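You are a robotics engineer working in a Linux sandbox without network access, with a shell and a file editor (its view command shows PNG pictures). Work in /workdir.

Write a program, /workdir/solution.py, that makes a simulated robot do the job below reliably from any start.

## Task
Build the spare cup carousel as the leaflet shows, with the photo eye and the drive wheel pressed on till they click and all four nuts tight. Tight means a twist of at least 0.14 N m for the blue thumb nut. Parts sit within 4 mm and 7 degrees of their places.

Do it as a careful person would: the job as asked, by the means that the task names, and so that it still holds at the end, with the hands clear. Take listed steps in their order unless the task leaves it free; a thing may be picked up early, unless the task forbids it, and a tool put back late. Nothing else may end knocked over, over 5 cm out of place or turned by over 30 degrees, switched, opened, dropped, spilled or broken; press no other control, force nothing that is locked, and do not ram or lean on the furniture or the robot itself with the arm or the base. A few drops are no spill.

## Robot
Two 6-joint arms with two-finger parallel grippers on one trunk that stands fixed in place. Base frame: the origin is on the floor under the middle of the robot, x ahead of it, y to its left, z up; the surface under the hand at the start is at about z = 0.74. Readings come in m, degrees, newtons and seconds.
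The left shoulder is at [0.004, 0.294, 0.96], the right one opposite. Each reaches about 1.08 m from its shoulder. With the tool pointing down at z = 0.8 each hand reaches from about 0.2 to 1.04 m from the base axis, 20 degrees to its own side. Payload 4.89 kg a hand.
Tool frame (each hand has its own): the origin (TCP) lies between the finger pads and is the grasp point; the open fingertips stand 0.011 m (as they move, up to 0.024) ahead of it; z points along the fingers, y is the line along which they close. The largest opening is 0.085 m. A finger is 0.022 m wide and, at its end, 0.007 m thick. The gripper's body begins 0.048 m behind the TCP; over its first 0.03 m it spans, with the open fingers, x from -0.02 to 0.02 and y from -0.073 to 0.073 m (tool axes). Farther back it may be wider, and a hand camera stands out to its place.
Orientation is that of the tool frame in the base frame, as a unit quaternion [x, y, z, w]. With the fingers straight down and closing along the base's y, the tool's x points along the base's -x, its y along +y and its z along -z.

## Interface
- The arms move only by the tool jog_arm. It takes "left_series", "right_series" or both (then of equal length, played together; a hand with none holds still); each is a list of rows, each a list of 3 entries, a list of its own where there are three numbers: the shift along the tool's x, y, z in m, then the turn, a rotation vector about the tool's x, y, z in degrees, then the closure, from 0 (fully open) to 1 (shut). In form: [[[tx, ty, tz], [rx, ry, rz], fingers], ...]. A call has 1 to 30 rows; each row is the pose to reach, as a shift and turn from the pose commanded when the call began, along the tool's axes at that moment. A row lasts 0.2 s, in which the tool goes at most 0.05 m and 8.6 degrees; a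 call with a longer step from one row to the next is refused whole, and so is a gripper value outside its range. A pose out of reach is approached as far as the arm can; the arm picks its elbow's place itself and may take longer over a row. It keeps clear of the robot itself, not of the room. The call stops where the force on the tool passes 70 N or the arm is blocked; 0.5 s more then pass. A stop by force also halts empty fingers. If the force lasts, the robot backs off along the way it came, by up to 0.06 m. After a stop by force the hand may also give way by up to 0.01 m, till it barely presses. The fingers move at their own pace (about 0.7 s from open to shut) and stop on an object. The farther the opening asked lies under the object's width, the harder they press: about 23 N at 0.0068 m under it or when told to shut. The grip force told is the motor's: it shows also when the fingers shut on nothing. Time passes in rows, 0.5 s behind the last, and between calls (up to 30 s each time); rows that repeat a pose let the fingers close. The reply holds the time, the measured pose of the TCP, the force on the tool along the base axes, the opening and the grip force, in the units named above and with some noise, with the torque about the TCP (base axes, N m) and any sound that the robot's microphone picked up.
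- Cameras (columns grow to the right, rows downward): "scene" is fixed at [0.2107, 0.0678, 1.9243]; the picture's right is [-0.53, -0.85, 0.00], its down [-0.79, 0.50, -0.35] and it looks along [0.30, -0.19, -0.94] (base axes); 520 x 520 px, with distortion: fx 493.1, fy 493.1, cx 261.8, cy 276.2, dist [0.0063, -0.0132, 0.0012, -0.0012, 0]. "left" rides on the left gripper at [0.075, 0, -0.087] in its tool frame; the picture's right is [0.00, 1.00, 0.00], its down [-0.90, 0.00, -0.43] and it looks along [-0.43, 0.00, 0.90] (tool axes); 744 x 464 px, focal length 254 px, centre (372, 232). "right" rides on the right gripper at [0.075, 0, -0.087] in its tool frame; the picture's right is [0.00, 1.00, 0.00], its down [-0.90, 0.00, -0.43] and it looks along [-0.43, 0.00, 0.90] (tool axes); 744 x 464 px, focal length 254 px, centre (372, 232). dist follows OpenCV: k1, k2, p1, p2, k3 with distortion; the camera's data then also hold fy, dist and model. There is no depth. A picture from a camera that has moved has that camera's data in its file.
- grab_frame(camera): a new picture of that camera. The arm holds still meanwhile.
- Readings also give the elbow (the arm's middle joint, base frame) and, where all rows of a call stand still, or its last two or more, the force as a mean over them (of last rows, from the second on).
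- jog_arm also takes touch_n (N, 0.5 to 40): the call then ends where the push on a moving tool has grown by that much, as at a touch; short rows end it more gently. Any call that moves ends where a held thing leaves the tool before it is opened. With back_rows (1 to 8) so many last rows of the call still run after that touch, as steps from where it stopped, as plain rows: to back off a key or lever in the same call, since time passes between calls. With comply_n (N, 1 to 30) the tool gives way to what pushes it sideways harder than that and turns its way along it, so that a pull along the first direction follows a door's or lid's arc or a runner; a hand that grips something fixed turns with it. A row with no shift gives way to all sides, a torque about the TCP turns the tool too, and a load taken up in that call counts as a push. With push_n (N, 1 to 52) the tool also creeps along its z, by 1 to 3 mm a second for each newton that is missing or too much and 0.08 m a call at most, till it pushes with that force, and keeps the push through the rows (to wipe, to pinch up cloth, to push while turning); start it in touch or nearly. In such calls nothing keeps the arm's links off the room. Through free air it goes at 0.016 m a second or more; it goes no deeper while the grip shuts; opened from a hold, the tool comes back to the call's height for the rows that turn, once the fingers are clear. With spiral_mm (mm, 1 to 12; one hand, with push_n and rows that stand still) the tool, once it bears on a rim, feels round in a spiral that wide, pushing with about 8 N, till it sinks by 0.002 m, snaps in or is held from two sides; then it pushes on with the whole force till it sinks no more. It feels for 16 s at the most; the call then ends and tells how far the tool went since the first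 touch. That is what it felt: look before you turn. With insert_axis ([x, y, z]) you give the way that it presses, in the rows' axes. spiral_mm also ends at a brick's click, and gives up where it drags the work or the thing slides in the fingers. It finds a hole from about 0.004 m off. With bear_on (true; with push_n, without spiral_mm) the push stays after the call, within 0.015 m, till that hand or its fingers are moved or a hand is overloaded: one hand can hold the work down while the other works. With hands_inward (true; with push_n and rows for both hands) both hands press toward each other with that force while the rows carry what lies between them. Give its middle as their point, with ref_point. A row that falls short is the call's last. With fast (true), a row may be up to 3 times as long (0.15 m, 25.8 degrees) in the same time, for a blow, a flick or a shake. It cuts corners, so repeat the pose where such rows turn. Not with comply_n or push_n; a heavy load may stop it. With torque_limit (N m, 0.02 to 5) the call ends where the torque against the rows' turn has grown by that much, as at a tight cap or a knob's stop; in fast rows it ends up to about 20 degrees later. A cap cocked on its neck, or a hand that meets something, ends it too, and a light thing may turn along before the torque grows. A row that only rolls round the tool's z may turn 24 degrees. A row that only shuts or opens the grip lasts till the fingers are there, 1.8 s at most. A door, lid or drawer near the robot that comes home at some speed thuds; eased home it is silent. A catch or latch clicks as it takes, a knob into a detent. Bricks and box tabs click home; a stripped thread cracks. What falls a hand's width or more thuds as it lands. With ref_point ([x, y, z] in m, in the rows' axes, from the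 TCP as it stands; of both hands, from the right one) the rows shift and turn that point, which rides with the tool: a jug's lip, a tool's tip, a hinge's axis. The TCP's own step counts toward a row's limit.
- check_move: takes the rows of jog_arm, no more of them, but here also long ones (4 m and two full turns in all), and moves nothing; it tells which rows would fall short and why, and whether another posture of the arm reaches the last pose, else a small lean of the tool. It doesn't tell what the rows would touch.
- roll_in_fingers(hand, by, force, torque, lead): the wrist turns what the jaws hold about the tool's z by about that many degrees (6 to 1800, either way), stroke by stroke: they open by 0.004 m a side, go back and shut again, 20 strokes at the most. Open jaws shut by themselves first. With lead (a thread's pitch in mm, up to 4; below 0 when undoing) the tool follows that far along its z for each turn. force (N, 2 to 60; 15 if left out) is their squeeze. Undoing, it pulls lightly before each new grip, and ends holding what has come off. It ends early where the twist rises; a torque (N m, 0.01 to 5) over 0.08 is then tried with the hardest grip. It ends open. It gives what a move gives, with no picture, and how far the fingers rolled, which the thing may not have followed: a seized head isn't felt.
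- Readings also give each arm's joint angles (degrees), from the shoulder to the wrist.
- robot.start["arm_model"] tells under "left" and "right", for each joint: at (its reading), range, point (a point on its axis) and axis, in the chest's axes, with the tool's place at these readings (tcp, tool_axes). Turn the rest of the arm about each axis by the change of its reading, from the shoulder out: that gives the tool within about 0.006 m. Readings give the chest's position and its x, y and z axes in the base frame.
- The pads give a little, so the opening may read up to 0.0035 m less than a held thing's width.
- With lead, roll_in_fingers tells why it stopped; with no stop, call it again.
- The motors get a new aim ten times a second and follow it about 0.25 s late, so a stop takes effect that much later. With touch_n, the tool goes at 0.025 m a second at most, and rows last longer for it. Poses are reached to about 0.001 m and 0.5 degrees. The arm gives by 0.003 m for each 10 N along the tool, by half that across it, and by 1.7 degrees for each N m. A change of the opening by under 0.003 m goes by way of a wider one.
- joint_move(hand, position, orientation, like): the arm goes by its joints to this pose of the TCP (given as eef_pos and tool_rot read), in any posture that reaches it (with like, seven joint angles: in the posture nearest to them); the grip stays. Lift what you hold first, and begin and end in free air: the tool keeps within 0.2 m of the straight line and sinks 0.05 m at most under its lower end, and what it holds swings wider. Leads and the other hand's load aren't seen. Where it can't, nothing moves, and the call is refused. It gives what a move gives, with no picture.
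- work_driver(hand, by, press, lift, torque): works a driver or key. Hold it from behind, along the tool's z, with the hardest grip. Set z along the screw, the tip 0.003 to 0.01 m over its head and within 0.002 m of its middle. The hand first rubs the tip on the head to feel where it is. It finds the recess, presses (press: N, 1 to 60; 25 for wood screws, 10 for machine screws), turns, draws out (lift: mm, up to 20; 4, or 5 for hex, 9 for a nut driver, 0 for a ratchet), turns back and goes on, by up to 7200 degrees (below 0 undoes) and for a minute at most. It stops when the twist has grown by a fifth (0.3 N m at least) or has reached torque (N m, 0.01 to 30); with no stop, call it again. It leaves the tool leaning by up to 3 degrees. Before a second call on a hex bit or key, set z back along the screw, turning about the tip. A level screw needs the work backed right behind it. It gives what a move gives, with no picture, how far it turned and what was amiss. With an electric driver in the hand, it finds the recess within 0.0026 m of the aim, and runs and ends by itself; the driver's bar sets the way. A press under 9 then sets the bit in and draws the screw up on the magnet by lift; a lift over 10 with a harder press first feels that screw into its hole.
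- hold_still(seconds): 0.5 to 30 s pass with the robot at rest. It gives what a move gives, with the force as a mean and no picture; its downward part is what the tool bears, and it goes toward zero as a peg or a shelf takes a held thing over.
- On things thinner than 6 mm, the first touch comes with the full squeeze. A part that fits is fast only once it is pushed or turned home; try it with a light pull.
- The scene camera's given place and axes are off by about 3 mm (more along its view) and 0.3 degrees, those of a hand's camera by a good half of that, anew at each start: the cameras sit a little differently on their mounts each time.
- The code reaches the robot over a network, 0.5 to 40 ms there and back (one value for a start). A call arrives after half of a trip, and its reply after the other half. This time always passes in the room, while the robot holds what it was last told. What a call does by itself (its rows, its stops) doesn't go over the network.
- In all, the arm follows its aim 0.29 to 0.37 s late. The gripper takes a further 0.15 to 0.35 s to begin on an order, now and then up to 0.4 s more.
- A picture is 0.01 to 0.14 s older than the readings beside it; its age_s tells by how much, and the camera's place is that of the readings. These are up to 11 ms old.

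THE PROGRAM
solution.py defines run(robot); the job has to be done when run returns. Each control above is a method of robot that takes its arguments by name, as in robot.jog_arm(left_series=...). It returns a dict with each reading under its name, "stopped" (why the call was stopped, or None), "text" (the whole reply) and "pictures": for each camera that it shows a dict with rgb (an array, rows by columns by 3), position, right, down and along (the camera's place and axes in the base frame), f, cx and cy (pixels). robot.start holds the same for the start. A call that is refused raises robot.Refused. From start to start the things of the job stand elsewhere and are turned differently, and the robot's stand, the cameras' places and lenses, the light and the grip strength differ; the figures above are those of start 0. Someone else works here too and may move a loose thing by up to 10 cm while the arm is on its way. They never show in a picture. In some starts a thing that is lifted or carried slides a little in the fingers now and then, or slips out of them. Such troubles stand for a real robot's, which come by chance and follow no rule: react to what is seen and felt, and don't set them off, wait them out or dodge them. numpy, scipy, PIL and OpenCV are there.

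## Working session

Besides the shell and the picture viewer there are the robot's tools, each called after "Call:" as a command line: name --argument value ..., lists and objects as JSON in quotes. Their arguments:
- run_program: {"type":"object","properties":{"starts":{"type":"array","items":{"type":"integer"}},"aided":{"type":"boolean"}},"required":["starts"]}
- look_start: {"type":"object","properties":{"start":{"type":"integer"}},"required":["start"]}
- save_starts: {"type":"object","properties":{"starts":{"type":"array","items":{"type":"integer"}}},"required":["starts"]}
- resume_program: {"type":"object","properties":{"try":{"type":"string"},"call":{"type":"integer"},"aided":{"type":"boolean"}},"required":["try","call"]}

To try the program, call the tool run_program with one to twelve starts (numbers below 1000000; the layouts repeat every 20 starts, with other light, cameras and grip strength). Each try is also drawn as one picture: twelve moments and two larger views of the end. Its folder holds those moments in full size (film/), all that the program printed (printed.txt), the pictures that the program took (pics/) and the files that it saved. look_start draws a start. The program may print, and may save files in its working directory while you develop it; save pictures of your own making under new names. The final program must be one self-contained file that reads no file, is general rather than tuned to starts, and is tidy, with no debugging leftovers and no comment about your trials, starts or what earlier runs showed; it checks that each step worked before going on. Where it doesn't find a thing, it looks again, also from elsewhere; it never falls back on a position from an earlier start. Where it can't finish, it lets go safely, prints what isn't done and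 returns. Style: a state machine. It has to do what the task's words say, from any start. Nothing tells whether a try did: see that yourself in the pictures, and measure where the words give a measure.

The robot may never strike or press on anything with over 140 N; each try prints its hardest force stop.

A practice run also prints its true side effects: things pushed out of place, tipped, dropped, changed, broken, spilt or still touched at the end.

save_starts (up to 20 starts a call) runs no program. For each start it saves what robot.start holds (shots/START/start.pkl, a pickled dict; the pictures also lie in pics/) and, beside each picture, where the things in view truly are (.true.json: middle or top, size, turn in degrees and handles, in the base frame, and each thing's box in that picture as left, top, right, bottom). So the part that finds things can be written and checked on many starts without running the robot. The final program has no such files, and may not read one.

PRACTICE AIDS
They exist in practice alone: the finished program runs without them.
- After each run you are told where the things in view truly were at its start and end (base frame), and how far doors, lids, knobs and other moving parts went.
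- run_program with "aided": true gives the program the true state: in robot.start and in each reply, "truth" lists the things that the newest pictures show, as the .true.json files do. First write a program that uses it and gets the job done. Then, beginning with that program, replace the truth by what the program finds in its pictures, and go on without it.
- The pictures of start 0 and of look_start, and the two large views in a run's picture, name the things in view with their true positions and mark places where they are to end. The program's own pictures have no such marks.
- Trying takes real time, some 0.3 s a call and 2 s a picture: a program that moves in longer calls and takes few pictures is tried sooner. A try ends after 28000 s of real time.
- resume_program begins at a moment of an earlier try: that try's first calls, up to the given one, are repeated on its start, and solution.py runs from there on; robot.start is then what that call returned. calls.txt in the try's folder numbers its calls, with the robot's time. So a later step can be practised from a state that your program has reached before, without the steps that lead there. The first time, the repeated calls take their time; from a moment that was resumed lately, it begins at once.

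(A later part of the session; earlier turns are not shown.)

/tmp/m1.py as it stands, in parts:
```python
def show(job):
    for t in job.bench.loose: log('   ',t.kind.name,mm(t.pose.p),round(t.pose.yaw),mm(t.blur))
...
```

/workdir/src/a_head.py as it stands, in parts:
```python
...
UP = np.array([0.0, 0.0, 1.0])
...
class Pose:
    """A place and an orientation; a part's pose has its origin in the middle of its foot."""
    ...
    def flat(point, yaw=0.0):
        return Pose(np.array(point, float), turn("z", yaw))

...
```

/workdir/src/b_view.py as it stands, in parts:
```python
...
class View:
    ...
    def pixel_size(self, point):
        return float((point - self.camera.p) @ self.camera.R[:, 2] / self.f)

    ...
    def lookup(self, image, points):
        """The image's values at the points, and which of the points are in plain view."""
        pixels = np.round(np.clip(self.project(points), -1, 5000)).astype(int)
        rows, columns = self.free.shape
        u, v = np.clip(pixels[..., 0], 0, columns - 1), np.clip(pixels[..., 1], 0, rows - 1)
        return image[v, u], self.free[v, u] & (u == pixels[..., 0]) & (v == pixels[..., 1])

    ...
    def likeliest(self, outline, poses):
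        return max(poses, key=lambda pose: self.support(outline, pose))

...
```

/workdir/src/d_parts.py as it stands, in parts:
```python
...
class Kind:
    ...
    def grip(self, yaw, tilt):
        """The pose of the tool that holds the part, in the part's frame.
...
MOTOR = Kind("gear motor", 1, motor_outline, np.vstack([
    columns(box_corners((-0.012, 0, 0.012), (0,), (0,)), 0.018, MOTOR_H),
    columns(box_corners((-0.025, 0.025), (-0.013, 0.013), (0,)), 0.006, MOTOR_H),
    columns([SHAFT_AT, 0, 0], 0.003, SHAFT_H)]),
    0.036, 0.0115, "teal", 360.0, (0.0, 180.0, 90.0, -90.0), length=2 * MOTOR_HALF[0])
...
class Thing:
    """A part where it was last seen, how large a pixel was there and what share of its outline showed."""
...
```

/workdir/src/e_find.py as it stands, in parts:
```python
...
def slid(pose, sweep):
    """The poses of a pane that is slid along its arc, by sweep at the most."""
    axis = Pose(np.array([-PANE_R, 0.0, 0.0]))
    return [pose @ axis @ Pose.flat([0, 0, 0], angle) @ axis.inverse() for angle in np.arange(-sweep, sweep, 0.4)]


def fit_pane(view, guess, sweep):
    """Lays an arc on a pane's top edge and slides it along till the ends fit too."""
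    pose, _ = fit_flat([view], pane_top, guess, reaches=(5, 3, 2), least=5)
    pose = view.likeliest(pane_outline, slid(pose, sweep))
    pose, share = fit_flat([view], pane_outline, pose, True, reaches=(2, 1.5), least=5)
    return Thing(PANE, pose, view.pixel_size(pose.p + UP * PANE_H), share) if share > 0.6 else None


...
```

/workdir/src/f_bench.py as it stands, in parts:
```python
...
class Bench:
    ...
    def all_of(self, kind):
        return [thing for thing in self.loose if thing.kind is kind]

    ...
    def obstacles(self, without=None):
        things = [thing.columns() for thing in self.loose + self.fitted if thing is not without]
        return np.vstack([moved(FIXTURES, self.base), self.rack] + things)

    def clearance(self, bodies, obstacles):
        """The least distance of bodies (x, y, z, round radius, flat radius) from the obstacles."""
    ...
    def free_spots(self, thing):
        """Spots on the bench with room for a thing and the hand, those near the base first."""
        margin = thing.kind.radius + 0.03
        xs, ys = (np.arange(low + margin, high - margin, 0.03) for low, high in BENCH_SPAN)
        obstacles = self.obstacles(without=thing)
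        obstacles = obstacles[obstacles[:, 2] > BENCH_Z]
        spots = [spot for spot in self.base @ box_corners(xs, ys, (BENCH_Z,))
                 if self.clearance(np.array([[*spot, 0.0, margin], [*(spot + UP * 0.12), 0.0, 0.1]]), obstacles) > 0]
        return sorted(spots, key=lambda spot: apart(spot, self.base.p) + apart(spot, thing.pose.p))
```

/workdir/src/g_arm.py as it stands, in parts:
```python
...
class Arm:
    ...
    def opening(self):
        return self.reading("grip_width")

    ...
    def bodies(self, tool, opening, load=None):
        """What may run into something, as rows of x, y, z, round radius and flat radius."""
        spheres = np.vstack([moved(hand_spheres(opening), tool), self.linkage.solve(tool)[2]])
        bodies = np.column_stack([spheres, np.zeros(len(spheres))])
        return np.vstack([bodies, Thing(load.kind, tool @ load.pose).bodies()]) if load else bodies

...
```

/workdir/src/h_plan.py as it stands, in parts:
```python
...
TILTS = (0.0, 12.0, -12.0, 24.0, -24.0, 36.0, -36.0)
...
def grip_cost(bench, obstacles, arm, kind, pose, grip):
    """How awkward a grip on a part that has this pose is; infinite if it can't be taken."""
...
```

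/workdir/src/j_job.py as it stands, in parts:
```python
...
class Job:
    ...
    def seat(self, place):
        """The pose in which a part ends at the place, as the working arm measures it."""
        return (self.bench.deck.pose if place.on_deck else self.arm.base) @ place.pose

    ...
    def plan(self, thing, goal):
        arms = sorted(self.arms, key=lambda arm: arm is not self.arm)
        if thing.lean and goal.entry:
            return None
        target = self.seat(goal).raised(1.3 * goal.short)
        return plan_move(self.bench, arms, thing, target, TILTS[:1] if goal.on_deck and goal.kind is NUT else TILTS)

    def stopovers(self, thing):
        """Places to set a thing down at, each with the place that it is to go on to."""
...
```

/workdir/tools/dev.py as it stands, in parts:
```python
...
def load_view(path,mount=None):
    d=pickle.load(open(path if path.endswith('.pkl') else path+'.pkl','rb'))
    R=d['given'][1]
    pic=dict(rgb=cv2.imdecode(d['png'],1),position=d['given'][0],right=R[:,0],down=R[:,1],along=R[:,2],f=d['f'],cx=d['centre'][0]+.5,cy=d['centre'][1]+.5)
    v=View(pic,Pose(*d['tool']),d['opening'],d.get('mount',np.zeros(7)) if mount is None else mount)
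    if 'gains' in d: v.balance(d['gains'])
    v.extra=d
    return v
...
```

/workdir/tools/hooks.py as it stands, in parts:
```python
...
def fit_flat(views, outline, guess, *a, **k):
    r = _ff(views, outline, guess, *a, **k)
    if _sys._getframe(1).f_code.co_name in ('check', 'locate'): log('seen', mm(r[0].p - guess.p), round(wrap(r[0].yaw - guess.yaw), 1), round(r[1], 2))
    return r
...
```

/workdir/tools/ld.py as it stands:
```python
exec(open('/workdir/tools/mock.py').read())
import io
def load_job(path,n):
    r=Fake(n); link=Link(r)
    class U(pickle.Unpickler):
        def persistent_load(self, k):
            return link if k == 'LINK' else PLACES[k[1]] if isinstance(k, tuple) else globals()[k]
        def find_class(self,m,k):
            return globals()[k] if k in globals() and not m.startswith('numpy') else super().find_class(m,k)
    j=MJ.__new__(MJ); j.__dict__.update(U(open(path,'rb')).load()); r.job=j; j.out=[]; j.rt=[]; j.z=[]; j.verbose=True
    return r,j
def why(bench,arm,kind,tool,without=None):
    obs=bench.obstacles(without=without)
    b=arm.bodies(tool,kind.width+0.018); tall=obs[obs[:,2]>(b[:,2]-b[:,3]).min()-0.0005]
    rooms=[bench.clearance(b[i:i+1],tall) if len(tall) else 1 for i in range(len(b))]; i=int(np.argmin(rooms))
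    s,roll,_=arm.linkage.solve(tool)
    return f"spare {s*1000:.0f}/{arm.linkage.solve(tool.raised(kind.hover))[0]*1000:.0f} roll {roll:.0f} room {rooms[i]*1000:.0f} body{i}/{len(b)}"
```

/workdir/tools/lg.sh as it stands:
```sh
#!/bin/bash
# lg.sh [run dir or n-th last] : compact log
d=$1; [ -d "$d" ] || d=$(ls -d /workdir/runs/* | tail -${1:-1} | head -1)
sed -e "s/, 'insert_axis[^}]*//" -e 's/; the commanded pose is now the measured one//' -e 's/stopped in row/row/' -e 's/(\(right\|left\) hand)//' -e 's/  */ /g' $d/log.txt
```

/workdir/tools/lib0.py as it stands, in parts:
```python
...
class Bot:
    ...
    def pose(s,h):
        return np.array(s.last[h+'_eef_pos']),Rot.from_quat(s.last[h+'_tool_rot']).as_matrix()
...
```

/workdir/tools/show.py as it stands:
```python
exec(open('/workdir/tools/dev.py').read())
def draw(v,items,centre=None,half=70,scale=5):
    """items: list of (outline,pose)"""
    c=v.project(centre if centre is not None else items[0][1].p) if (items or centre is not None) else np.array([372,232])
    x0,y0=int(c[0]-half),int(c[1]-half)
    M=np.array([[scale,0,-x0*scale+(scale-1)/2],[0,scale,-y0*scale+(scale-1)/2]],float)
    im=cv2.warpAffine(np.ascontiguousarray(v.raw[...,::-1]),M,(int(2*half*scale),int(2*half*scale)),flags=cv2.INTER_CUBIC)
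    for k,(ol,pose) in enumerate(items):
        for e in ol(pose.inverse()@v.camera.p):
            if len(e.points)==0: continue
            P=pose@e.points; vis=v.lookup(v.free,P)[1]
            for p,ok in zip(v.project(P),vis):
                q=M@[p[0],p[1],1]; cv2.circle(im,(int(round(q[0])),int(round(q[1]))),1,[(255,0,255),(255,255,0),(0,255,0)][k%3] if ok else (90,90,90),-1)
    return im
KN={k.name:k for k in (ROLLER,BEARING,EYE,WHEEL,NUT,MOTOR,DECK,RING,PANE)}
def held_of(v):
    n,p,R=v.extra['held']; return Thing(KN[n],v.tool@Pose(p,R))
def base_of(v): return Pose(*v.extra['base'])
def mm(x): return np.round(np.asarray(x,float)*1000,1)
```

```bash
cd /workdir; tools/sum.sh runs/014_start22 | cut -c1-330 | head -40
```

```text
 s[0.1 -0.5 0] 2.1 0.85 cal0.99 ddeck NONE ddeck NONE cal1.0
roll0 l0 (639,-115) h[-0.5 0.1 0]0.89 t[0.3 -0.1 11.5] s[1.7 -0.6 0] 0.0 0.65
roll1 l0 (532,-101) h[0.3 -0.3 0]0.83 t[0.2 -0.4 0] s[0.6 -0.3 0] 0.0 0.68
roll2 l0 (653,-243)
roll2 l0 (607,-247) h[0.3 0 0]0.82 t[0.4 -0.1 0.2] s[1.2 -0.1 0] 0.0 0.48
roll3 l0 (562,-284) h[0 -0.1 0]0.88 t[0.3 -0.4 -0.1] s[0.5 0.2 0] 0.0 0.61
roll4 r0 (647,-312) h[0.5 -0.3 0]0.91 t[0.2 -0.9 0.2] s[0.2 -0.5 0] 0.0 0.66
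roll5 r0 (642,-398) h[1.3 -0.1 0]0.77 t[0.2 -0.1 11.5] s[0.4 0.5 0] 0.0 0.67
bear6 r0 (576,-172) h[0.4 0 0]0.96 t[-0.4 0.1 14.8] s[0.3 0.1 0] 0.0 0.98
eye7 r0 (512,294) h[-0.1 0 0]0.89 t[0 -0.3 6.7] (snap) s[0.1 -0.4 0] 0.0 0.89
moto8 r0 (629,-70) h[0.1 1 0]0.55 t[-0.1 -0.6 -0.1] s[-0.3 0.5 0] -0.3 0.89
whee9 r0 (655,-182) h[-0.8 0.7 0]0.93 (snap) t[0.1 -0.5 0.6] s[-0.5 -0.4 0] 0.0 0.94
deck10 l0 (721,507) h[0.2 -0.4 -1.1][-0.3 -0.1 0.4]0.65 t[0.2 0.4 0.7] s[0 0 0] -0.0 0.76
ring11 l0 (800,-127) h[-0.9 -0.3 -0.3][-0.3 0.1 -1.5]0.99 t[0.1 0.4 8.9] s[0.4 0 0] -0.0 0.91
nut12 l0 (587,304) h[0.3 0.2 0]0.52 t[0 -0.5 5.9] r720 r720 r619 s[0.4 0 0] 0.0 0.76
nut13 l0 (868,11) h[-0.3 0 0]0.63 t[-0.5 -0.2 5.9] r720 r720 r619 s[0.6 0.1 0] 0.0 0.76
nut14 r0 (788,-376) h[-1.7 -0.2 0]0.55 t[-1 0.3 5] r720 r720 r619 s[0 0.2 0] 0.0 0.74 <turn_deck>
nut15 r12 (972,-278) 0S [855.5 -104.9 739.9]
nut15 r0 (855,-104) h[-1.2 0.3 0]0.49 t[0 0 5.2] r720 r720 r618 s[0 0.1 0] 0.0 0.87
pane16 r0 (793,-240) 0S [753.6 12.4 795] h[0.2 -0.2 -0.5][0.2 -0.1 -0.8]0.84 d-1.2 0.94 t[-0.2 0 19.1]
pane16 l0 (753,13) <search> missing ['drum pane'] [] <search> missing ['drum pane'] [] <search> missing ['drum pane'] [] <search> missing ['drum pane'] [] <search> missing ['drum pane'] [] <search> missing ['drum pane'] [] <search> missing ['drum pane'] [] <search> missing ['drum pane'] [] <search> missing ['drum pane'] [] <sear
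pane16 r0 (793,-276) 0S [753.3 13 795] <search> missing ['drum pane'] [] <search> missing ['drum pane'] [] <search> missing ['drum pane'] [] <search> missing ['drum pane'] [] <search> missing ['drum pane'] [] <search> missing ['drum pane'] [] <search> missing ['drum pane'] [] <search> missing ['drum pane'] [] <search> missing ['
pane16 r0 (793,-276) 0S [753.3 13 795] h[0.1 -1.8 -0.2][0.5 -0.1 -0.4]0.8 d-0.9 0.93 t[3.3 -2.3 30.1] h[0.2 -0.1 0.7][0.2 0.1 -0.7]0.79 d-0.3 0.92 t[2.1 -3.2 29.3] h[-0.2 -0.5 0.9][0.2 0.1 -0.2]0.78 d0.1 0.95 t[3.6 -3 28.2] h[0.2 -0.5 -0.2][0 0 0]0.79 d0.7 0.94 t[3.4 -3.3 28.6] h[0.4 0.3 0.6][0.1 0.2 -0.3]0.8 d1.4 0.95 t[2 -3.8 
pane16 l0 (758,-112) <search> missing ['drum pane'] [] <search> missing ['drum pane'] [] <search> missing ['drum pane'] [] <search> missing ['drum pane'] [] <search> missing ['drum pane'] [] <search> missing ['drum pane'] [] <search> missing ['drum pane'] [] <search> missing ['drum pane'] [] <search> missing ['drum pane'] [] <se
pane16 l0 (759,-113) <search> missing ['drum pane'] [] <search> missing ['drum pane'] [] <search> missing ['drum pane'] [] <search> missing ['drum pane'] [] <search> missing ['drum pane'] [] <search> missing ['drum pane'] [] <search>
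pane16 l-12 (734,-89) <search> missing ['drum pane'] [] <search> missing ['drum pane'] [] <search> missing ['drum pane'] [] <search> missing ['drum pane'] [] <search> missing ['drum pane'] [] <search>
pane16 r0 (793,-312) 0S [757.2 16.2 795] h[0.3 -0.5 -2.2][-0.1 0 -1.3]0.75 ddeck NONE t[-0.9 0 -2.2]
pane16 l0 (757,16) <search> missing ['drum pane'] [] <search> missing ['drum pane'] [] <search> missing ['drum pane'] [] <search> missing ['drum pane'] [] <search> missing ['drum pane'] [] <search> missing ['drum pane'] [] <search> missing ['drum pane'] [] <search> missing ['drum pane'] [] <search> missing ['drum pane'] [] <sear
```

View /workdir/runs/014_start22/film.png

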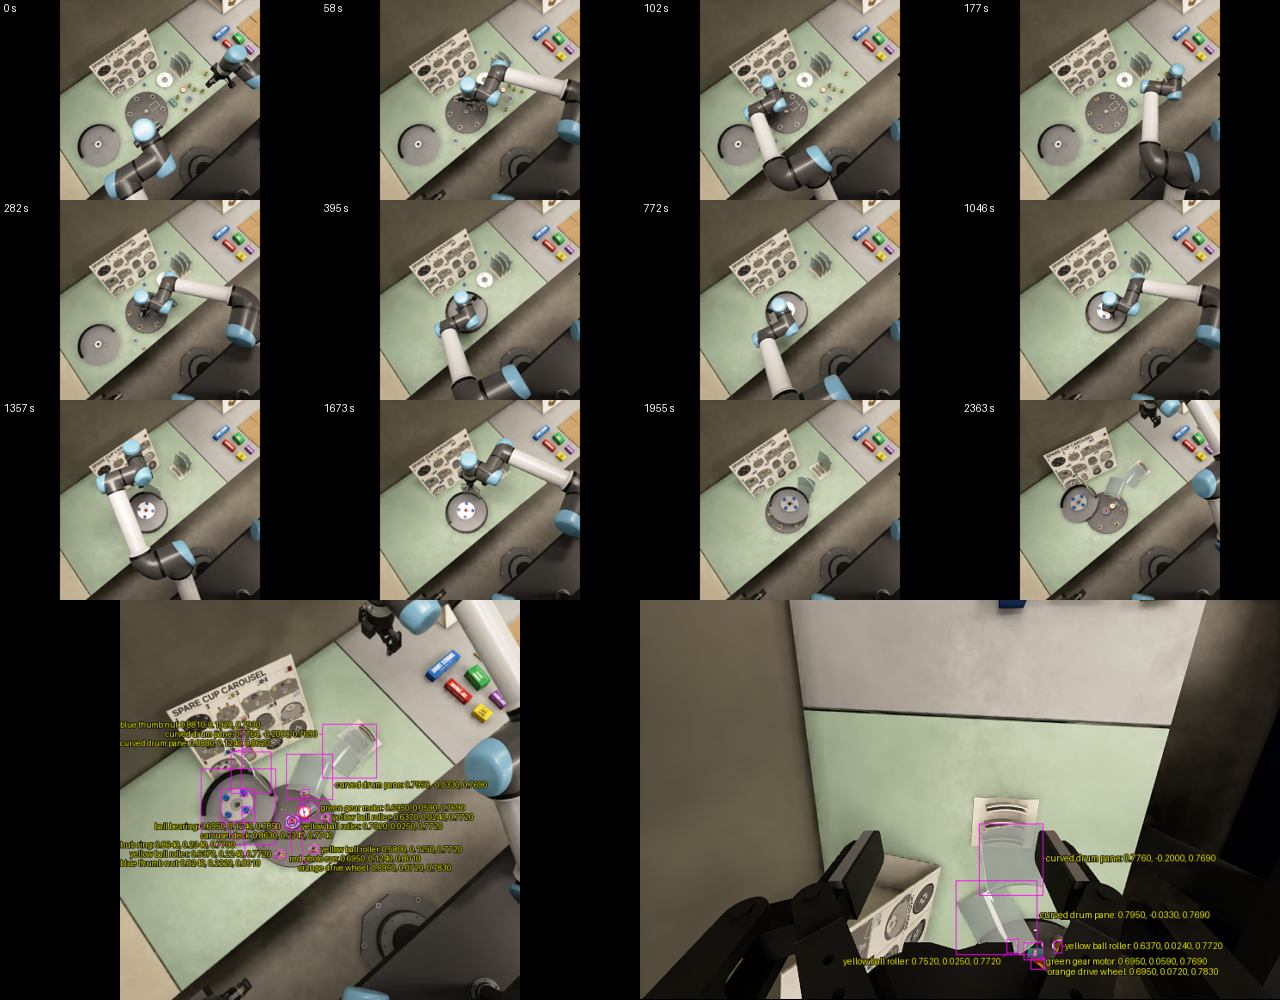

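```bash
cd /workdir && tools/lg.sh runs/014_start22 | awk '/plan right tilt 0 .*STOPOVER \[753.6/{f=1} f' | cut -c1-210 | head -48
```

```text
plan right tilt 0 cost 3.29 from [ 793.9 -240.6 745. ] lean 0 STOPOVER [753.6 12.4 795. ]
-- approach drum pane 16
 #327 1292s jog_ r n2 p[725.9 90.4 866.8] F[-0.6 0.1 1.1] T[-0.02 0. 0.02] w15.6 g0 
 #328 1296s jog_ r n16 p[ 797.4 -239.6 948.4] F[-0.4 1.3 -0.4] T[-0.02 0.03 -0.02] w15.6 g0 
 #329 PIC right
-- grasp drum pane 16
 #330 1297s jog_ r n2 p[ 791.9 -240.5 934.1] F[ 0. -0.1 -0.7] T[-0.04 0.02 -0.01] w15.6 g0 
 #331 1299s jog_ r n8 {'touch_n': 5} p[ 793. -241.6 894.5] F[0.2 0.2 0.3] T[ 0.05 0. -0.01] w15.6 g0 
 #332 1300s jog_ r n2 p[ 792.9 -240.2 894.6] F[-0.3 -0.2 -0.2] T[0.03 0.01 0.01] w15.6 g0 
 #333 1301s jog_ r n2 p[ 793.1 -239.9 895.7] F[-0.2 0.3 0. ] T[0.03 0.04 0.01] w15.6 g0 
 #334 1303s jog_ r n2 p[ 793.1 -239.9 895.7] F[ 0.4 0.4 -0.3] T[ 0.02 -0.02 -0.01] w4.9 g41 
-- carry drum pane 16
 #335 1310s jog_ r n28 p[752.1 12.6 971.1] F[-0.1 -0.3 -0.3] T[-0.02 0. -0.01] w4.9 g42 
-- aim drum pane 16
 #336 PIC right
held [ 0.2 -0.2 -0.5] [ 0.2 -0.1 -0.8] 0.84
deck [-0.6 0.4 0. ] yaw -1.2 0.94
-- insert drum pane 16
 #337 1312s jog_ r n2 p[754.1 13.7 966.6] F[-0.5 -0.2 -0.4] T[-0.02 -0.01 -0.04] w4.9 g42 
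 #338 1313s jog_ r n9 {'touch_n': 4} p[753.8 13.2 964.4] F[-0.3 0.4 -0.9] T[-0.01 -0.02 -0.03] w4.9 g42 row 3 : TOUCH
touch [-0.2 -0. 19.1] [ 0.1 0.2 -0.2]
 #339 1316s jog_ r n10 {'push_n': 6} p[753.6 13.1 945.7] F[-0.5 -1.6 5.9] T[ 0.01 -0.08 0.02] w4.9 g42 
-- release drum pane 16
above 0.4
 #340 1317s jog_ r n2 p[753.5 13.1 945.7] F[-0.5 0.3 0.4] T[-0.03 0.04 0.02] w15.9 g0 
 #341 1319s jog_ r n6 p[753.4 12.9 995.8] F[0.1 0. 0.1] T[ 0.03 -0.02 0.01] w15.9 g0 
-- choose drum pane 16 wall 88231
-- deck_play drum pane 16
plan left tilt 0 cost 1.68 from [753.3 13. 795. ] lean 0 FINAL
-- approach drum pane 16
 #342 1325s jog_ r n26 p[ 403.4 -521.9 1047.9] F[-0.4 -0.1 -0.7] T[ 0. -0.02 0.02] w15.9 g0 
 #343 1327s jog_ l n2 p[ 402.2 522.4 1050.4] F[0.3 0.8 0.4] T[ 0.05 0.01 -0.03] w15.7 g0 
 #344 1333s jog_ l n26 p[754.1 12.6 999.1] F[-0.2 0.2 0.7] T[0.02 0. 0.02] w15.7 g0 
 #345 PIC left
-- choose drum pane 16 wall 88246
-- deck_play drum pane 16
-- search drum pane 16
 #346 1337s jog_ l n2 p[754.1 12.9 999. ] F[-0.4 0.2 0.5] T[ 0. -0.01 0.02] w85.3 g0 
 #347 1342s jog_ l n22 p[ 752.9 13.6 1000.6] F[ 0. -0.2 0. ] T[0.01 0.01 0. ] w85.3 g0 
 #348 PIC left
missing ['drum pane'] []
-- choose drum pane 16 wall 88256
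-- deck_play drum pane 16
-- search drum pane 16
 #349 1344s jog_ l n2 p[ 752.9 13.5 1000.5] F[-0.7 0.1 -0.2] T[-0.01 0. 0.01] w85.3 g0 
 #350 1346s jog_ l n5 p[ 757.3 -5.8 1001.1] F[-0.1 0.1 0.5] T[ 0.01 0. -0.02] w85.3 g0 
 #351 PIC left
missing ['drum pane'] []
```

```bash
cd /workdir && cat > /tmp/a8.py <<'E'
exec(open('/workdir/tools/show.py').read())
v=load_view('runs/014_start22/v345'); g=Pose.flat([0.7533,0.013,0.795],-61.2)
p,s=fit_flat([v], pane_top, g, reaches=(5, 3, 2), least=5); print(mm(p.p),p.yaw,s)
p=v.likeliest(pane_outline, slid(p, 10)); print(mm(p.p),p.yaw)
p,s=fit_flat([v], pane_outline, p, True, reaches=(2, 1.5), least=5); print(mm(p.p),p.yaw,s)
a=draw(v,[(pane_outline,g),(pane_outline,p)],centre=g.p+UP*0.16,half=230,scale=1.6)
v=load_view('runs/014_start22/v329'); g=Pose.flat([0.7939,-0.2406,0.745],-90); t=fit_pane(v,g,10); print(t.share)
b=draw(v,[(pane_outline,t.pose)],centre=g.p+UP*0.16,half=230,scale=1.6)
cv2.imwrite('view/a.png',np.hstack([a,b]))
E
python3 /tmp/a8.py
```

```text
[755.3  14.1 795. ] -61.20000000000001 0.6774193548387096
[770.8  24.1 795. ] -52.79999999999999
[770.9  24.1 795. ] -52.49004834232666 0.5050505050505051
0.6634615384615384
```

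View /workdir/view/a.png

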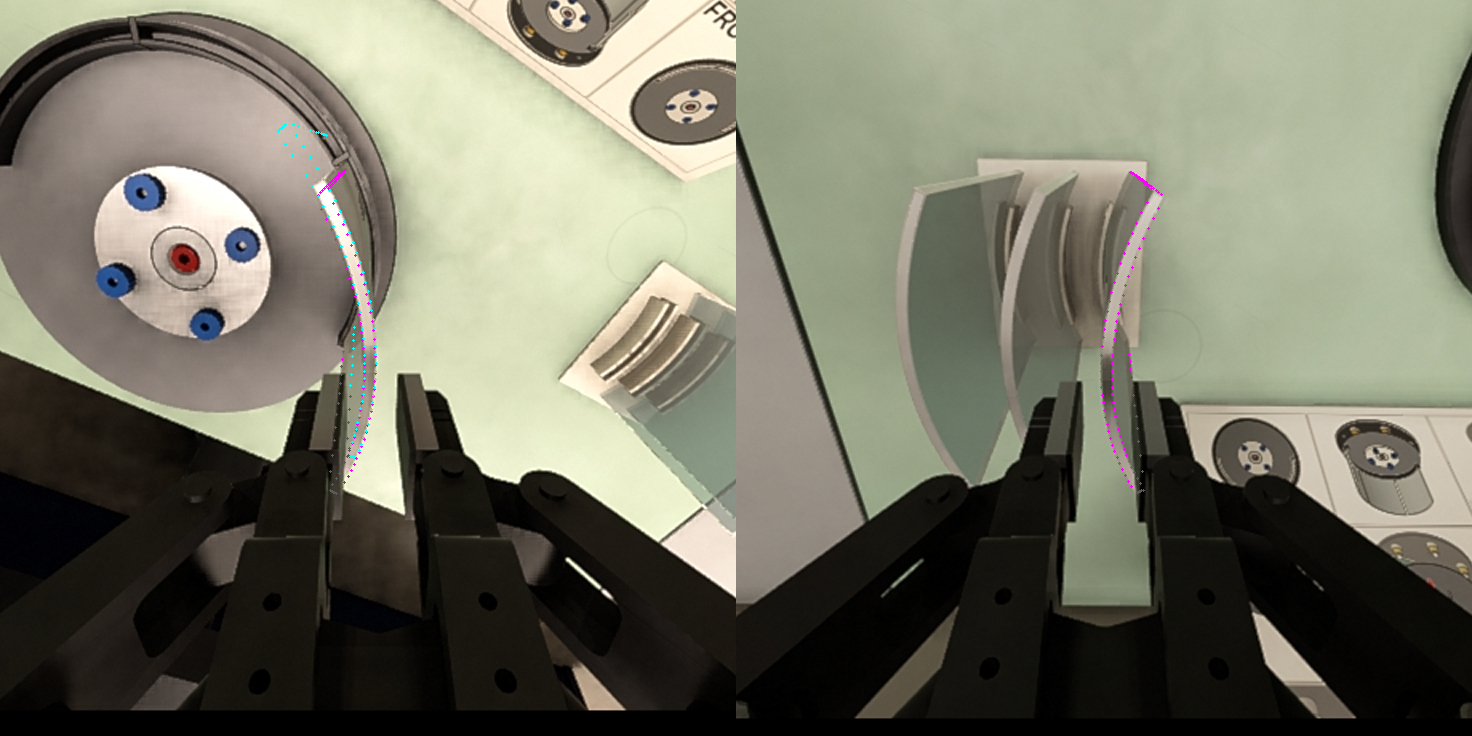

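```bash
cd /workdir && for n in 24 39; do tools/sum.sh runs/014_start$n | cut -c1-400 | tail -4; tools/lg.sh runs/014_start$n | awk '/-- grasp photo eye/{f=1} f' | grep -v "^-- \|^above" | cut -c1-190 | head -32; done
```

```text
roll5 r0 (738,-433) h[0.1 -1 0]0.98 t[0 0.3 -0.1] s[0 0.7 0] 0.0 0.61
bear6 r0 (577,-338) h[-0.8 -0.7 0]0.87 t[0.1 0.4 -0.2] s[-0.5 0.4 0] 0.0 0.95
eye7 r0 (448,-336) FAIL the photo eye slipped out of the fingers <search>
eye7 r0 (535,-115) h[0.5 -0.9 0]0.66 t[0.4 0.2 8.9] h[0.1 0.2 0]0.65 t[0.5 -0.6 8.6] h[0.1 -0.1 0]0.62 t[-1.1 -0.6 8.4] FAIL the photo eye doesn't go in <put_back>
 #136 274s jog_ r n2 p[ 448.4 -337.4 783.3] F[ 0.6 0.1 -0.8] T[ 0.03 0. -0.02] w36.8 g0 
 #137 276s jog_ r n4 {'touch_n': 5} p[ 447.5 -335.3 767.9] F[ 0.5 -0.2 -0.3] T[ 0.01 -0.01 0.05] w36.8 g0 
 #138 277s jog_ r n2 p[ 447.7 -336.1 766.6] F[ 0.4 -0.4 -0.7] T[-0.01 0.02 0. ] w36.8 g0 
 #139 278s jog_ r n2 p[ 448.7 -336.2 766.8] F[-1.1 0. -0.2] T[-0.02 -0.04 -0.03] w36.8 g0 
 #140 279s jog_ r n2 p[ 448.7 -336.2 766.9] F[-0.1 -0.4 0.9] T[ 0.01 0.02 -0.01] w18.5 g21 
 #141 286s jog_ r n30 p[580.3 -83.7 795.4] F[ 0. -0.6 -0.3] T[ 0.01 -0.02 -0.04] w0.1 g16 row 25 : the held thing left the tool
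FAIL the photo eye slipped out of the fingers
 #142 288s jog_ r n5 p[582. -83.4 835.3] F[ 0.4 -0.3 -0.9] T[ 0.02 -0.01 0.02] w0.1 g17 
 #143 290s jog_ r n2 p[582. -83.4 835.3] F[-0.3 -0.4 0.5] T[0. 0.03 0.01] w85.2 g0 
 #144 293s jog_ r n10 p[580.1 -83.8 930.2] F[ 0.5 0. -0.2] T[-0.02 -0.02 0.01] w85.2 g0 
 #145 PIC right
missing [] []
plan right tilt 0 cost 1.5 from [ 535.6 -115.3 740. ] lean 0 FINAL
 #146 295s jog_ r n2 p[580.1 -83.9 930.3] F[ 0.2 0.1 -0.1] T[ 0.04 0.02 -0.02] w36.7 g0 
 #147 297s jog_ r n11 p[ 534.7 -115.5 796.2] F[-0.3 0.9 0.1] T[-0.03 -0.01 0.03] w36.7 g0 
 #148 PIC right
 #149 299s jog_ r n2 p[ 536.6 -115.2 783.2] F[0.1 0.2 0.1] T[0.02 0.02 0.01] w36.7 g0 
 #150 300s jog_ r n4 {'touch_n': 5} p[ 536.7 -115.2 767. ] F[ 0. -0.2 0.3] T[0. 0.01 0.01] w36.7 g0 
 #151 302s jog_ r n2 p[ 536.8 -115.1 767.1] F[-0.1 -0.8 -0.5] T[ 0.05 -0.03 -0.01] w18.1 g21 
 #152 308s jog_ r n23 p[595.9 73.5 837.4] F[0.2 0.5 0. ] T[ 0.01 0.01 -0.01] w18.1 g20 
 #153 PIC right
held [ 0.5 -0.9 0. ] [-0. 0. -0.] 0.66 free [ 2. -0.9 -3.5] [ 0. -9.7 0. ] 0.74
 #154 309s jog_ r n3 p[595.7 74.5 832.4] F[0.5 0. 0.4] T[ 0.01 -0.02 -0.02] w18.1 g21 
 #155 310s jog_ r n5 {'touch_n': 4} p[596.1 74.8 829.9] F[0.6 0.1 1.5] T[0.04 0.02 0.02] w18.1 g21 row 3 : TOUCH
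touch [0.4 0.2 8.9] [0.4 0.5 0. ]
 #156 327s jog_ r n3 {'push_n': 12, 'spiral_mm': 3} p[596.1 71.4 829.1] F[1.2 0.9 8.8] T[0.06 0. 0.04] w18.2 g21 the right tool went since the first touch: [0.0001, -0.0035, -0.0004]
 #157 328s jog_ r n2 p[593.9 74.6 833.2] F[0.1 0. 0.2] T[ 0.04 0. -0.02] w18.2 g20 
 #158 PIC right
held [ 0.1 0.2 -0. ] [0. 0. 0.] 0.65 free [ 1.9 0.3 -4.2] [ 0.1 -10.1 0. ] 0.74
 #159 330s jog_ r n2 p[596.2 74.7 832.3] F[ 0.8 0. -0.4] T[0.04 0.01 0.01] w18.2 g21 
 #160 331s jog_ r n5 {'touch_n': 4} p[596.2 73.9 829.6] F[-0.5 -0.3 0.3] T[0.01 0. 0. ] w18.2 g21 row 3 : TOUCH
touch [ 0.5 -0.6 8.6] [ 0.1 0. -0.3]
roll5 r24 (1000,-168) h[0.2 0.5 -0.1]0.9 t[0.1 -0.1 12.5] s[1.9 1.2 0] 0.0 0.58
bear6 r0 (712,-25) h[0 0.4 0]0.83 t[0.2 0.5 0.9] s[0.4 0.1 0] 0.0 0.9
eye7 r0 (652,-293) FAIL the photo eye slipped out of the fingers <search>
eye7 r0 (673,-256) h[0.2 0.1 0]0.69 t[0.7 0.7 9] h[-0.1 0.2 0]0.64 t[-0.4 0.3 8.7] h[-0.4 -0.1 0]0.52 t[0 1.2 8.6] FAIL the photo eye doesn't go in <put_back>
 #136 279s jog_ r n2 p[ 651.9 -293.1 782. ] F[0.2 0. 0.4] T[ 0.01 -0.02 -0.01] w36.7 g0 
 #137 280s jog_ r n4 {'touch_n': 5} p[ 653. -293.7 766.1] F[ 0.2 -0.9 0. ] T[-0.01 0.02 -0.02] w36.7 g0 
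 #138 282s jog_ r n2 p[ 653. -293.7 766. ] F[-0.2 -0.6 0.6] T[ 0. -0.02 -0.03] w18.6 g27 
 #139 286s jog_ r n30 p[ 690.4 -216.3 814.9] F[0.3 0.2 0.3] T[-0.04 0.04 -0.02] w0.0 g22 row 12 : the held thing left the tool
FAIL the photo eye slipped out of the fingers
 #140 288s jog_ r n5 p[ 689.9 -217.2 854.6] F[ 0.3 -0.2 0. ] T[0. 0. 0.01] w0.0 g22 
 #141 290s jog_ r n2 p[ 689.9 -217.2 854.6] F[-0.4 -0.1 0.6] T[-0.02 0.03 -0.02] w85.0 g0 
 #142 292s jog_ r n9 p[ 690.6 -217.1 929.8] F[-0.3 0.3 0. ] T[ 0. -0.01 0. ] w85.0 g0 
 #143 PIC right
missing [] []
plan right tilt 0 cost 3.85 from [ 673.5 -256.7 740. ] lean 0 FINAL
 #144 294s jog_ r n2 p[ 690.6 -217.2 929.9] F[-0.3 -0.1 -0.3] T[ 0. -0.02 0.01] w36.4 g0 
 #145 298s jog_ r n14 p[ 672.4 -255.6 797.5] F[0. 1.3 0. ] T[ 0.03 -0.02 0.02] w36.4 g0 
 #146 PIC right
 #147 300s jog_ r n7 p[ 674. -255.1 797.8] F[-0.4 -0.3 0.3] T[-0.04 0.02 0. ] w36.4 g0 
 #148 301s jog_ r n2 p[ 673.2 -256.1 783.1] F[ 0.5 0. -0.1] T[ 0. -0.02 0.01] w36.4 g0 
 #149 303s jog_ r n4 {'touch_n': 5} p[ 672.9 -255. 766.3] F[ 0.4 0.3 -0.1] T[-0.01 -0.02 -0.01] w36.4 g0 
 #150 304s jog_ r n2 p[ 672.9 -255. 766.5] F[-1. -0.4 0.4] T[ 0.03 0.04 -0.01] w36.4 g0 
 #151 305s jog_ r n2 p[ 672.8 -255. 766.5] F[-0.9 0.1 -0.2] T[ 0.02 0.02 -0.01] w18.5 g27 
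 #152 313s jog_ r n30 p[730.7 88.6 803.8] F[ 0.4 0.2 -0.3] T[ 0.02 -0.02 0. ] w18.5 g27 
 #153 316s jog_ r n9 p[746.8 174.9 836.8] F[-0.3 -0.3 -0.7] T[-0.01 -0.01 0.01] w18.5 g27 
 #154 PIC right
held [ 0.2 0.1 -0. ] [-0. 0. -0.] 0.69 free [ 1.1 0.1 -1.6] [-0.1 -1.1 0. ] 0.63
 #155 317s jog_ r n2 p[745.1 174.3 832.5] F[-0.2 0.6 0.1] T[0.02 0.02 0.01] w18.5 g27 
 #156 318s jog_ r n2 p[746.4 175.2 831.7] F[-0.3 0.8 -0.2] T[-0.03 0.01 0.02] w18.5 g27 
 #157 319s jog_ r n5 {'touch_n': 4} p[746.4 175. 829.5] F[0.2 0. 0.4] T[0. 0.01 0.01] w18.5 g27 row 3 : TOUCH
touch [0.7 0.7 9. ] [ 0.6 -0.2 -0.2]
 #158 336s jog_ r n3 {'push_n': 12, 'spiral_mm': 3} p[746.5 171.9 829.1] F[ 2.2 -0.1 5.4] T[-0.02 -0.07 -0.01] w18.1 g27 the right tool went since the first touch: [0.0001, -0.0033, -0.0001]
 #159 337s jog_ r n2 p[744.8 174.8 832.3] F[-0.2 0.5 0.2] T[-0.03 0.01 -0.01] w18.1 g27 
 #160 PIC right
held [-0.1 0.2 -0. ] [-0. 0. 0.] 0.64 free [ 0.8 0.3 -1.7] [-0.1 -1.9 0. ] 0.61
 #161 338s jog_ r n2 p[745.4 174.3 832.2] F[-0.3 -0.3 -0.8] T[ 0.03 -0.01 -0.03] w18.1 g26 
```

```bash
cd /workdir && tools/sum.sh runs/014_start34 | cut -c1-300 | tail -14;  tools/lg.sh runs/014_start34 | grep -B3 -A4 "FAIL the ball" | cut -c1-230; tools/lg.sh runs/014_start34 | grep -A24 leaflet | grep "leaflet\|pane\|motor"
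```

```text
 s[0.6 -0.8 0] 2.1 0.89 cal0.99 ddeck NONE ddeck NONE cal0.97
roll0 r0 (607,-318) FAIL the ball roller slipped out of the fingers <search> missing ['ball roller'] [] <search> missing ['ball roller'] [] <search> missing ['ball roller'] [] <search>
roll0 r0 (698,-266) h[0.3 0.2 0]0.67 t[0.1 -0.1 0.2] s[0.6 0.7 0] 0.0 0.62
roll1 r0 (599,-362) h[-0.6 0.7 0]0.86 t[0.5 0.3 10.5] s[0.8 0.5 0] 0.0 0.55
roll2 r0 (529,-444) FAIL the ball roller slipped out of the fingers <search> missing ['ball roller'] [] <search> missing ['ball roller'] [] <search>
roll2 r0 (560,-392) h[-0.5 1.5 0]0.58 t[-0.4 0.4 12.3] s[0.7 0.6 0] 0.0 0.64
roll3 r0 (603,-462) h[-0.1 1.2 0]0.91 t[0.6 0.3 0.3] s[1.1 0.5 0] 0.0 0.5
roll4 r0 (673,-492) h[0.2 0.6 0]0.62 t[0.7 1.2 0.2] s[1 1.1 0] 0.0 0.67
roll5 r0 (914,-346) h[1.4 0.5 -0.3]0.63 t[1.3 -0.5 0] s[1.4 -0.2 0] 0.0 0.5
bear6 r0 (554,-114) h[-0.2 1.2 0]0.95 t[0 -0.1 13.9] s[0.6 1.2 0] 0.0 0.92
eye7 r0 (551,-352) h[-0.6 1.1 0]0.78 (snap) t[0.3 0.3 -0.1] s[0.8 0.4 0] 0.0 0.91 FAIL no hand can get at the gear motor FAIL no hand can get at the gear motor FAIL no hand can get at the gear motor FAIL no hand can get at the gear motor FAIL no hand can get at the gear motor FAIL no hand can get at
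 #32 73s jog_ r n2 p[ 607. -312. 782.5] F[-0.7 -0.5 -0.1] T[ 0.04 0.02 -0.01] w23.5 g30 
-- carry ball roller 0
 #33 78s jog_ r n30 p[ 707.7 -219.5 817.1] F[-0.4 -0.8 0.6] T[ 0.05 -0.03 0. ] w0.0 g22 row 16 : the held thing left the tool
FAIL the ball roller slipped out of the fingers
-- recover ball roller 0
 #34 80s jog_ r n5 p[ 708.1 -220.8 856.7] F[-0.9 0.8 0.2] T[-0.01 0. 0. ] w0.0 g22 
-- choose ball roller 0 wall 85916
-- search ball roller 0
--
 #88 190s jog_ r n2 p[ 531.2 -443.3 782.2] F[-0.5 0.5 0.2] T[0. 0.02 0.01] w23.5 g30 
-- carry ball roller 2
 #89 196s jog_ r n30 p[ 598.4 -339.9 807.2] F[-0.2 -0.1 0.5] T[ 0.04 0. -0.03] w0.0 g21 row 14 : the held thing left the tool
FAIL the ball roller slipped out of the fingers
-- recover ball roller 2
 #90 197s jog_ r n5 p[ 597.2 -342.1 847.7] F[-0.8 0.1 0.7] T[-0.01 -0.03 -0.02] w0.0 g22 
-- choose ball roller 2 wall 86068
-- search ball roller 2
leaflet [243.9 62.4 740. ] 6
 drum pane [ 795.8 -411.5 745. ] -90 0.9 1.0
 drum pane [ 794.7 -375.2 745. ] -90 0.9 0.94
 drum pane [ 795.5 -338.6 745. ] -90 0.7 0.94
 gear motor [ 681.6 -375.7 740. ] 85 1.2 0.73
```

```bash
cd /workdir && cat > /tmp/a9.py <<'E'
exec(open('/workdir/tools/show.py').read())
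rows=[]
for d,items in (('runs/014_start24/',[(135,(448,-336)),(145,(535,-115)),(148,(535,-115)),(153,None),(7,(448,-336))]),('runs/014_start39/',[(135,(652,-293)),(143,(673,-256)),(146,(673,-256)),(154,None),(7,(652,-293))]),
  ('runs/014_start34/',[(None,(551,-352))]*5)):
    ims=[]
    if items[0][0] is None:
        fs=[f for f in sorted(glob.glob(d+'v*.pkl'))]; c=np.array([.551,-.352,.75]); fs=[f for f in fs if load_view(f).lookup(load_view(f).free,c)[1]]
        fs=sorted(fs,key=lambda f:load_view(f).pixel_size(c))[:10:2]; items=[(int(f[-7:-4]),(551,-352)) for f in fs]
    for n,p in items:
        if n==7: n=[int(f[-7:-4]) for f in sorted(glob.glob(d+'v*.pkl'))][4]
        v=load_view(d+f'v{n:03d}'); c=held_of(v).middle if p is None else np.array([p[0]/1000,p[1]/1000,0.747])
        h=0.02/v.pixel_size(c); im=draw(v,[],centre=c,half=int(h),scale=140/int(h)); ims.append(cv2.resize(im,(280,280)))
    rows.append(np.hstack(ims))
cv2.imwrite('view/a.png',np.vstack(rows))
E
python3 /tmp/a9.py; grep -c . /dev/null; for d in runs/0*; do [ -f $d/log.txt ] && grep -l "left the tool" $d/log.txt; done; grep -h "left the tool" runs/0{08,09,10,11}*/{log,printed,calls}.txt 2>/dev/null | cut -c1-200 | head
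```

```text
0
runs/009_start7/log.txt
runs/010_start7/log.txt
runs/011_start8/log.txt
runs/013_start7/log.txt
runs/013_start8/log.txt
runs/014_start24/log.txt
runs/014_start34/log.txt
runs/014_start39/log.txt
  #145 248s jog_ r n21  p[ 545.5 -285.6  849.4] F[0.7 0.4 0.7] T[0.   0.01 0.  ] w0.0 g35 stopped in row 11 (right hand): the held thing left the tool; the commanded pose is now the measured one
<run_path>.Failure: the right arm was stopped on its way: stopped in row 11 (right hand): the held thing left the tool; the commanded pose is now the measured one
  #177 295s jog_ r n16  p[ 517.8 -264.6  847.2] F[-0.5  0.4 -0.2] T[-0.03  0.03 -0.02] w0.0 g35 stopped in row 7 (right hand): the held thing left the tool; the commanded pose is now the measured one
FAIL the right arm was stopped on its way: stopped in row 7 (right hand): the held thing left the tool; the commanded pose is now the measured one
  #28 76s jog_ r n30  p[ 646.1 -267.3  965.2] F[ 0.6 -0.2 -0.2] T[-0.02 -0.01  0.02] w0.0 g31 heard: thud | stopped in row 24 (right hand): the held thing left the tool; the commanded pose is now the 
FAIL the right arm was stopped on its way: stopped in row 24 (right hand): the held thing left the tool; the commanded pose is now the measured one
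  #44 99s jog_ r n22  p[ 582.8 -250.2  845.1] F[ 0.1 -0.5 -0.8] T[-0.02  0.03 -0.02] w0.0 g30 stopped in row 13 (right hand): the held thing left the tool; the commanded pose is now the measured one
FAIL the right arm was stopped on its way: stopped in row 13 (right hand): the held thing left the tool; the commanded pose is now the measured one
Mishap: the right arm was stopped on its way: stopped in row 24 (right hand): the held thing left the tool; the commanded pose is now the measured one
Mishap: the right arm was stopped on its way: stopped in row 13 (right hand): the held thing left the tool; the commanded pose is now the measured one
```

View /workdir/view/a.png

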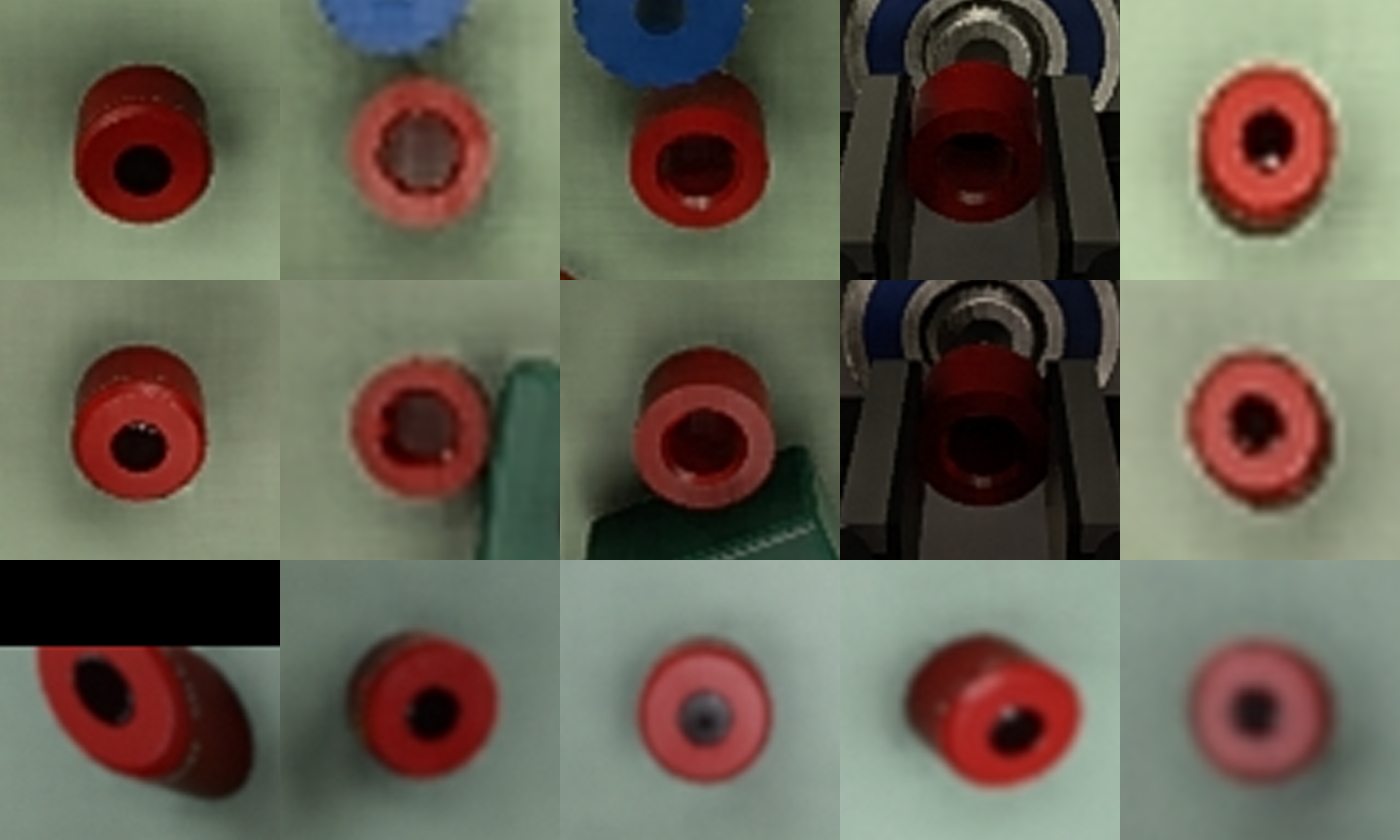

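```bash
cd /workdir && ls runs/014_start34/*.bin | tail -16 | head -3; cat > /tmp/a1.py <<'E'
exec(open('/workdir/tools/ld.py').read())
f=sorted(glob.glob('runs/014_start34/state_*_recover.bin'))[2]
r,j=load_job(f,14); B=j.bench
t=B.all_of(MOTOR)[0]; print(mm(t.pose.p),t.pose.yaw,[(x.kind.name,mm(x.pose.p)[:2]) for x in B.loose])
arm=j.arms[0]; obs=B.obstacles(without=t)
for yaw in (90,-90):
    out=''
    for tilt in TILTS:
        g=MOTOR.grip(yaw,tilt); tool=t.pose@g; b=arm.bodies(tool,MOTOR.opening(g)); tall=obs[obs[:,2]>(b[:,2]-b[:,3]).min()-0.0005]
        rooms=[B.clearance(b[i:i+1],tall) for i in range(len(b))]; i=int(np.argmin(rooms)); out+=f' {tilt}:{rooms[i]*1000:.0f}(b{i}) c{grip_cost(B,obs,arm,MOTOR,t.pose,g):.1f}'
    print(yaw,out)
S=j.stopovers(t); print(len(S)); 
for stop,on in S[:6]:
    m=j.plan(t,stop); print(mm(j.seat(stop).p),round(j.seat(stop).yaw),m and round(m.cost,1), bool(j.plan(Thing(MOTOR,j.seat(stop)),on)))
tg=j.seat(j.place)
for arm in j.arms:
  for yaw in (0,180):
    print(arm.name,yaw,[why(B,arm,MOTOR,tg@MOTOR.grip(yaw,tl)) for tl in (0,12,-12)])
ims=[]
for n in (37,40,43,46):
    v=load_view(f'runs/014_start34/v{n:03d}'); ims.append(v.raw[...,::-1])
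cv2.imwrite('view/a.png',np.vstack([np.hstack(ims[:2]),np.hstack(ims[2:])]))
E
ls runs/014_start34/v0[34]*; python3 /tmp/a1.py
```

```text
runs/014_start34/state_185_choose.bin
runs/014_start34/state_200_choose.bin
runs/014_start34/state_200_recover.bin
runs/014_start34/v037.pkl
runs/014_start34/v040.pkl
runs/014_start34/v043.pkl
runs/014_start34/v046.pkl
runs/014_start34/v049.pkl
[ 683.1 -375.   740. ] 85.18091519647481 [('deck', array([692.6, 399.9])), ('hub ring', array([ 793.7, -200.9])), ('drum pane', array([ 795.8, -411.5])), ('drum pane', array([ 794.7, -375.2])), ('drum pane', array([ 795.5, -338.6])), ('gear motor', array([ 683.1, -375. ])), ('drive wheel', array([ 586.6, -249.6])), ('thumb nut', array([ 721.6, -472.6])), ('thumb nut', array([ 532.2, -208. ])), ('thumb nut', array([821. , 186.3])), ('thumb nut', array([582.8, 185. ]))]
90  0.0:-16(b5) cinf 12.0:-17(b5) cinf -12.0:-10(b5) cinf 24.0:-30(b1) cinf -24.0:5(b5) cinf 36.0:-38(b2) cinf -36.0:30(b5) cinf
-90  0.0:-2(b7) cinf 12.0:17(b7) c0.5 -12.0:-17(b1) cinf 24.0:39(b27) c0.3 -24.0:-30(b1) cinf 36.0:40(b27) c0.3 -36.0:-38(b2) cinf
0
right 0 ['spare 179/173 roll -110 room 16 body39/52', 'spare 149/143 roll -115 room 22 body29/52', 'spare 206/201 roll -107 room 11 body39/52']
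right 180 ['spare 179/173 roll 70 room 16 body24/52', 'spare 206/201 roll 73 room 11 body24/52', 'spare 149/143 roll 65 room 22 body19/52']
left 0 ['spare 133/127 roll -64 room 16 body39/52', 'spare 165/159 roll -67 room 22 body29/52', 'spare 98/93 roll -60 room 11 body39/52']
left 180 ['spare 133/127 roll 116 room 16 body24/52', 'spare 98/93 roll 120 room 11 body24/52', 'spare 165/159 roll 113 room 22 body19/52']
```

```bash
cd /workdir && sed -i 's/obstacles = obstacles\[obstacles\[:, 2\] > BENCH_Z\]/obstacles = obstacles[obstacles[:, 2] > BENCH_Z + 0.003]/' src/f_bench.py && python3 /tmp/a1.py | sed -n 4,10p
```

```text
64
[ 668.4 -211.4  740.1] 0 5.2 True
[ 668.4 -211.4  740.1] 90 4.9 True
[ 668.4 -211.4  740.1] 180 5.1 True
[ 668.4 -211.4  740.1] -90 None True
[ 608.6 -331.5  740.1] 0 5.1 True
[ 608.6 -331.5  740.1] 90 4.9 True
```

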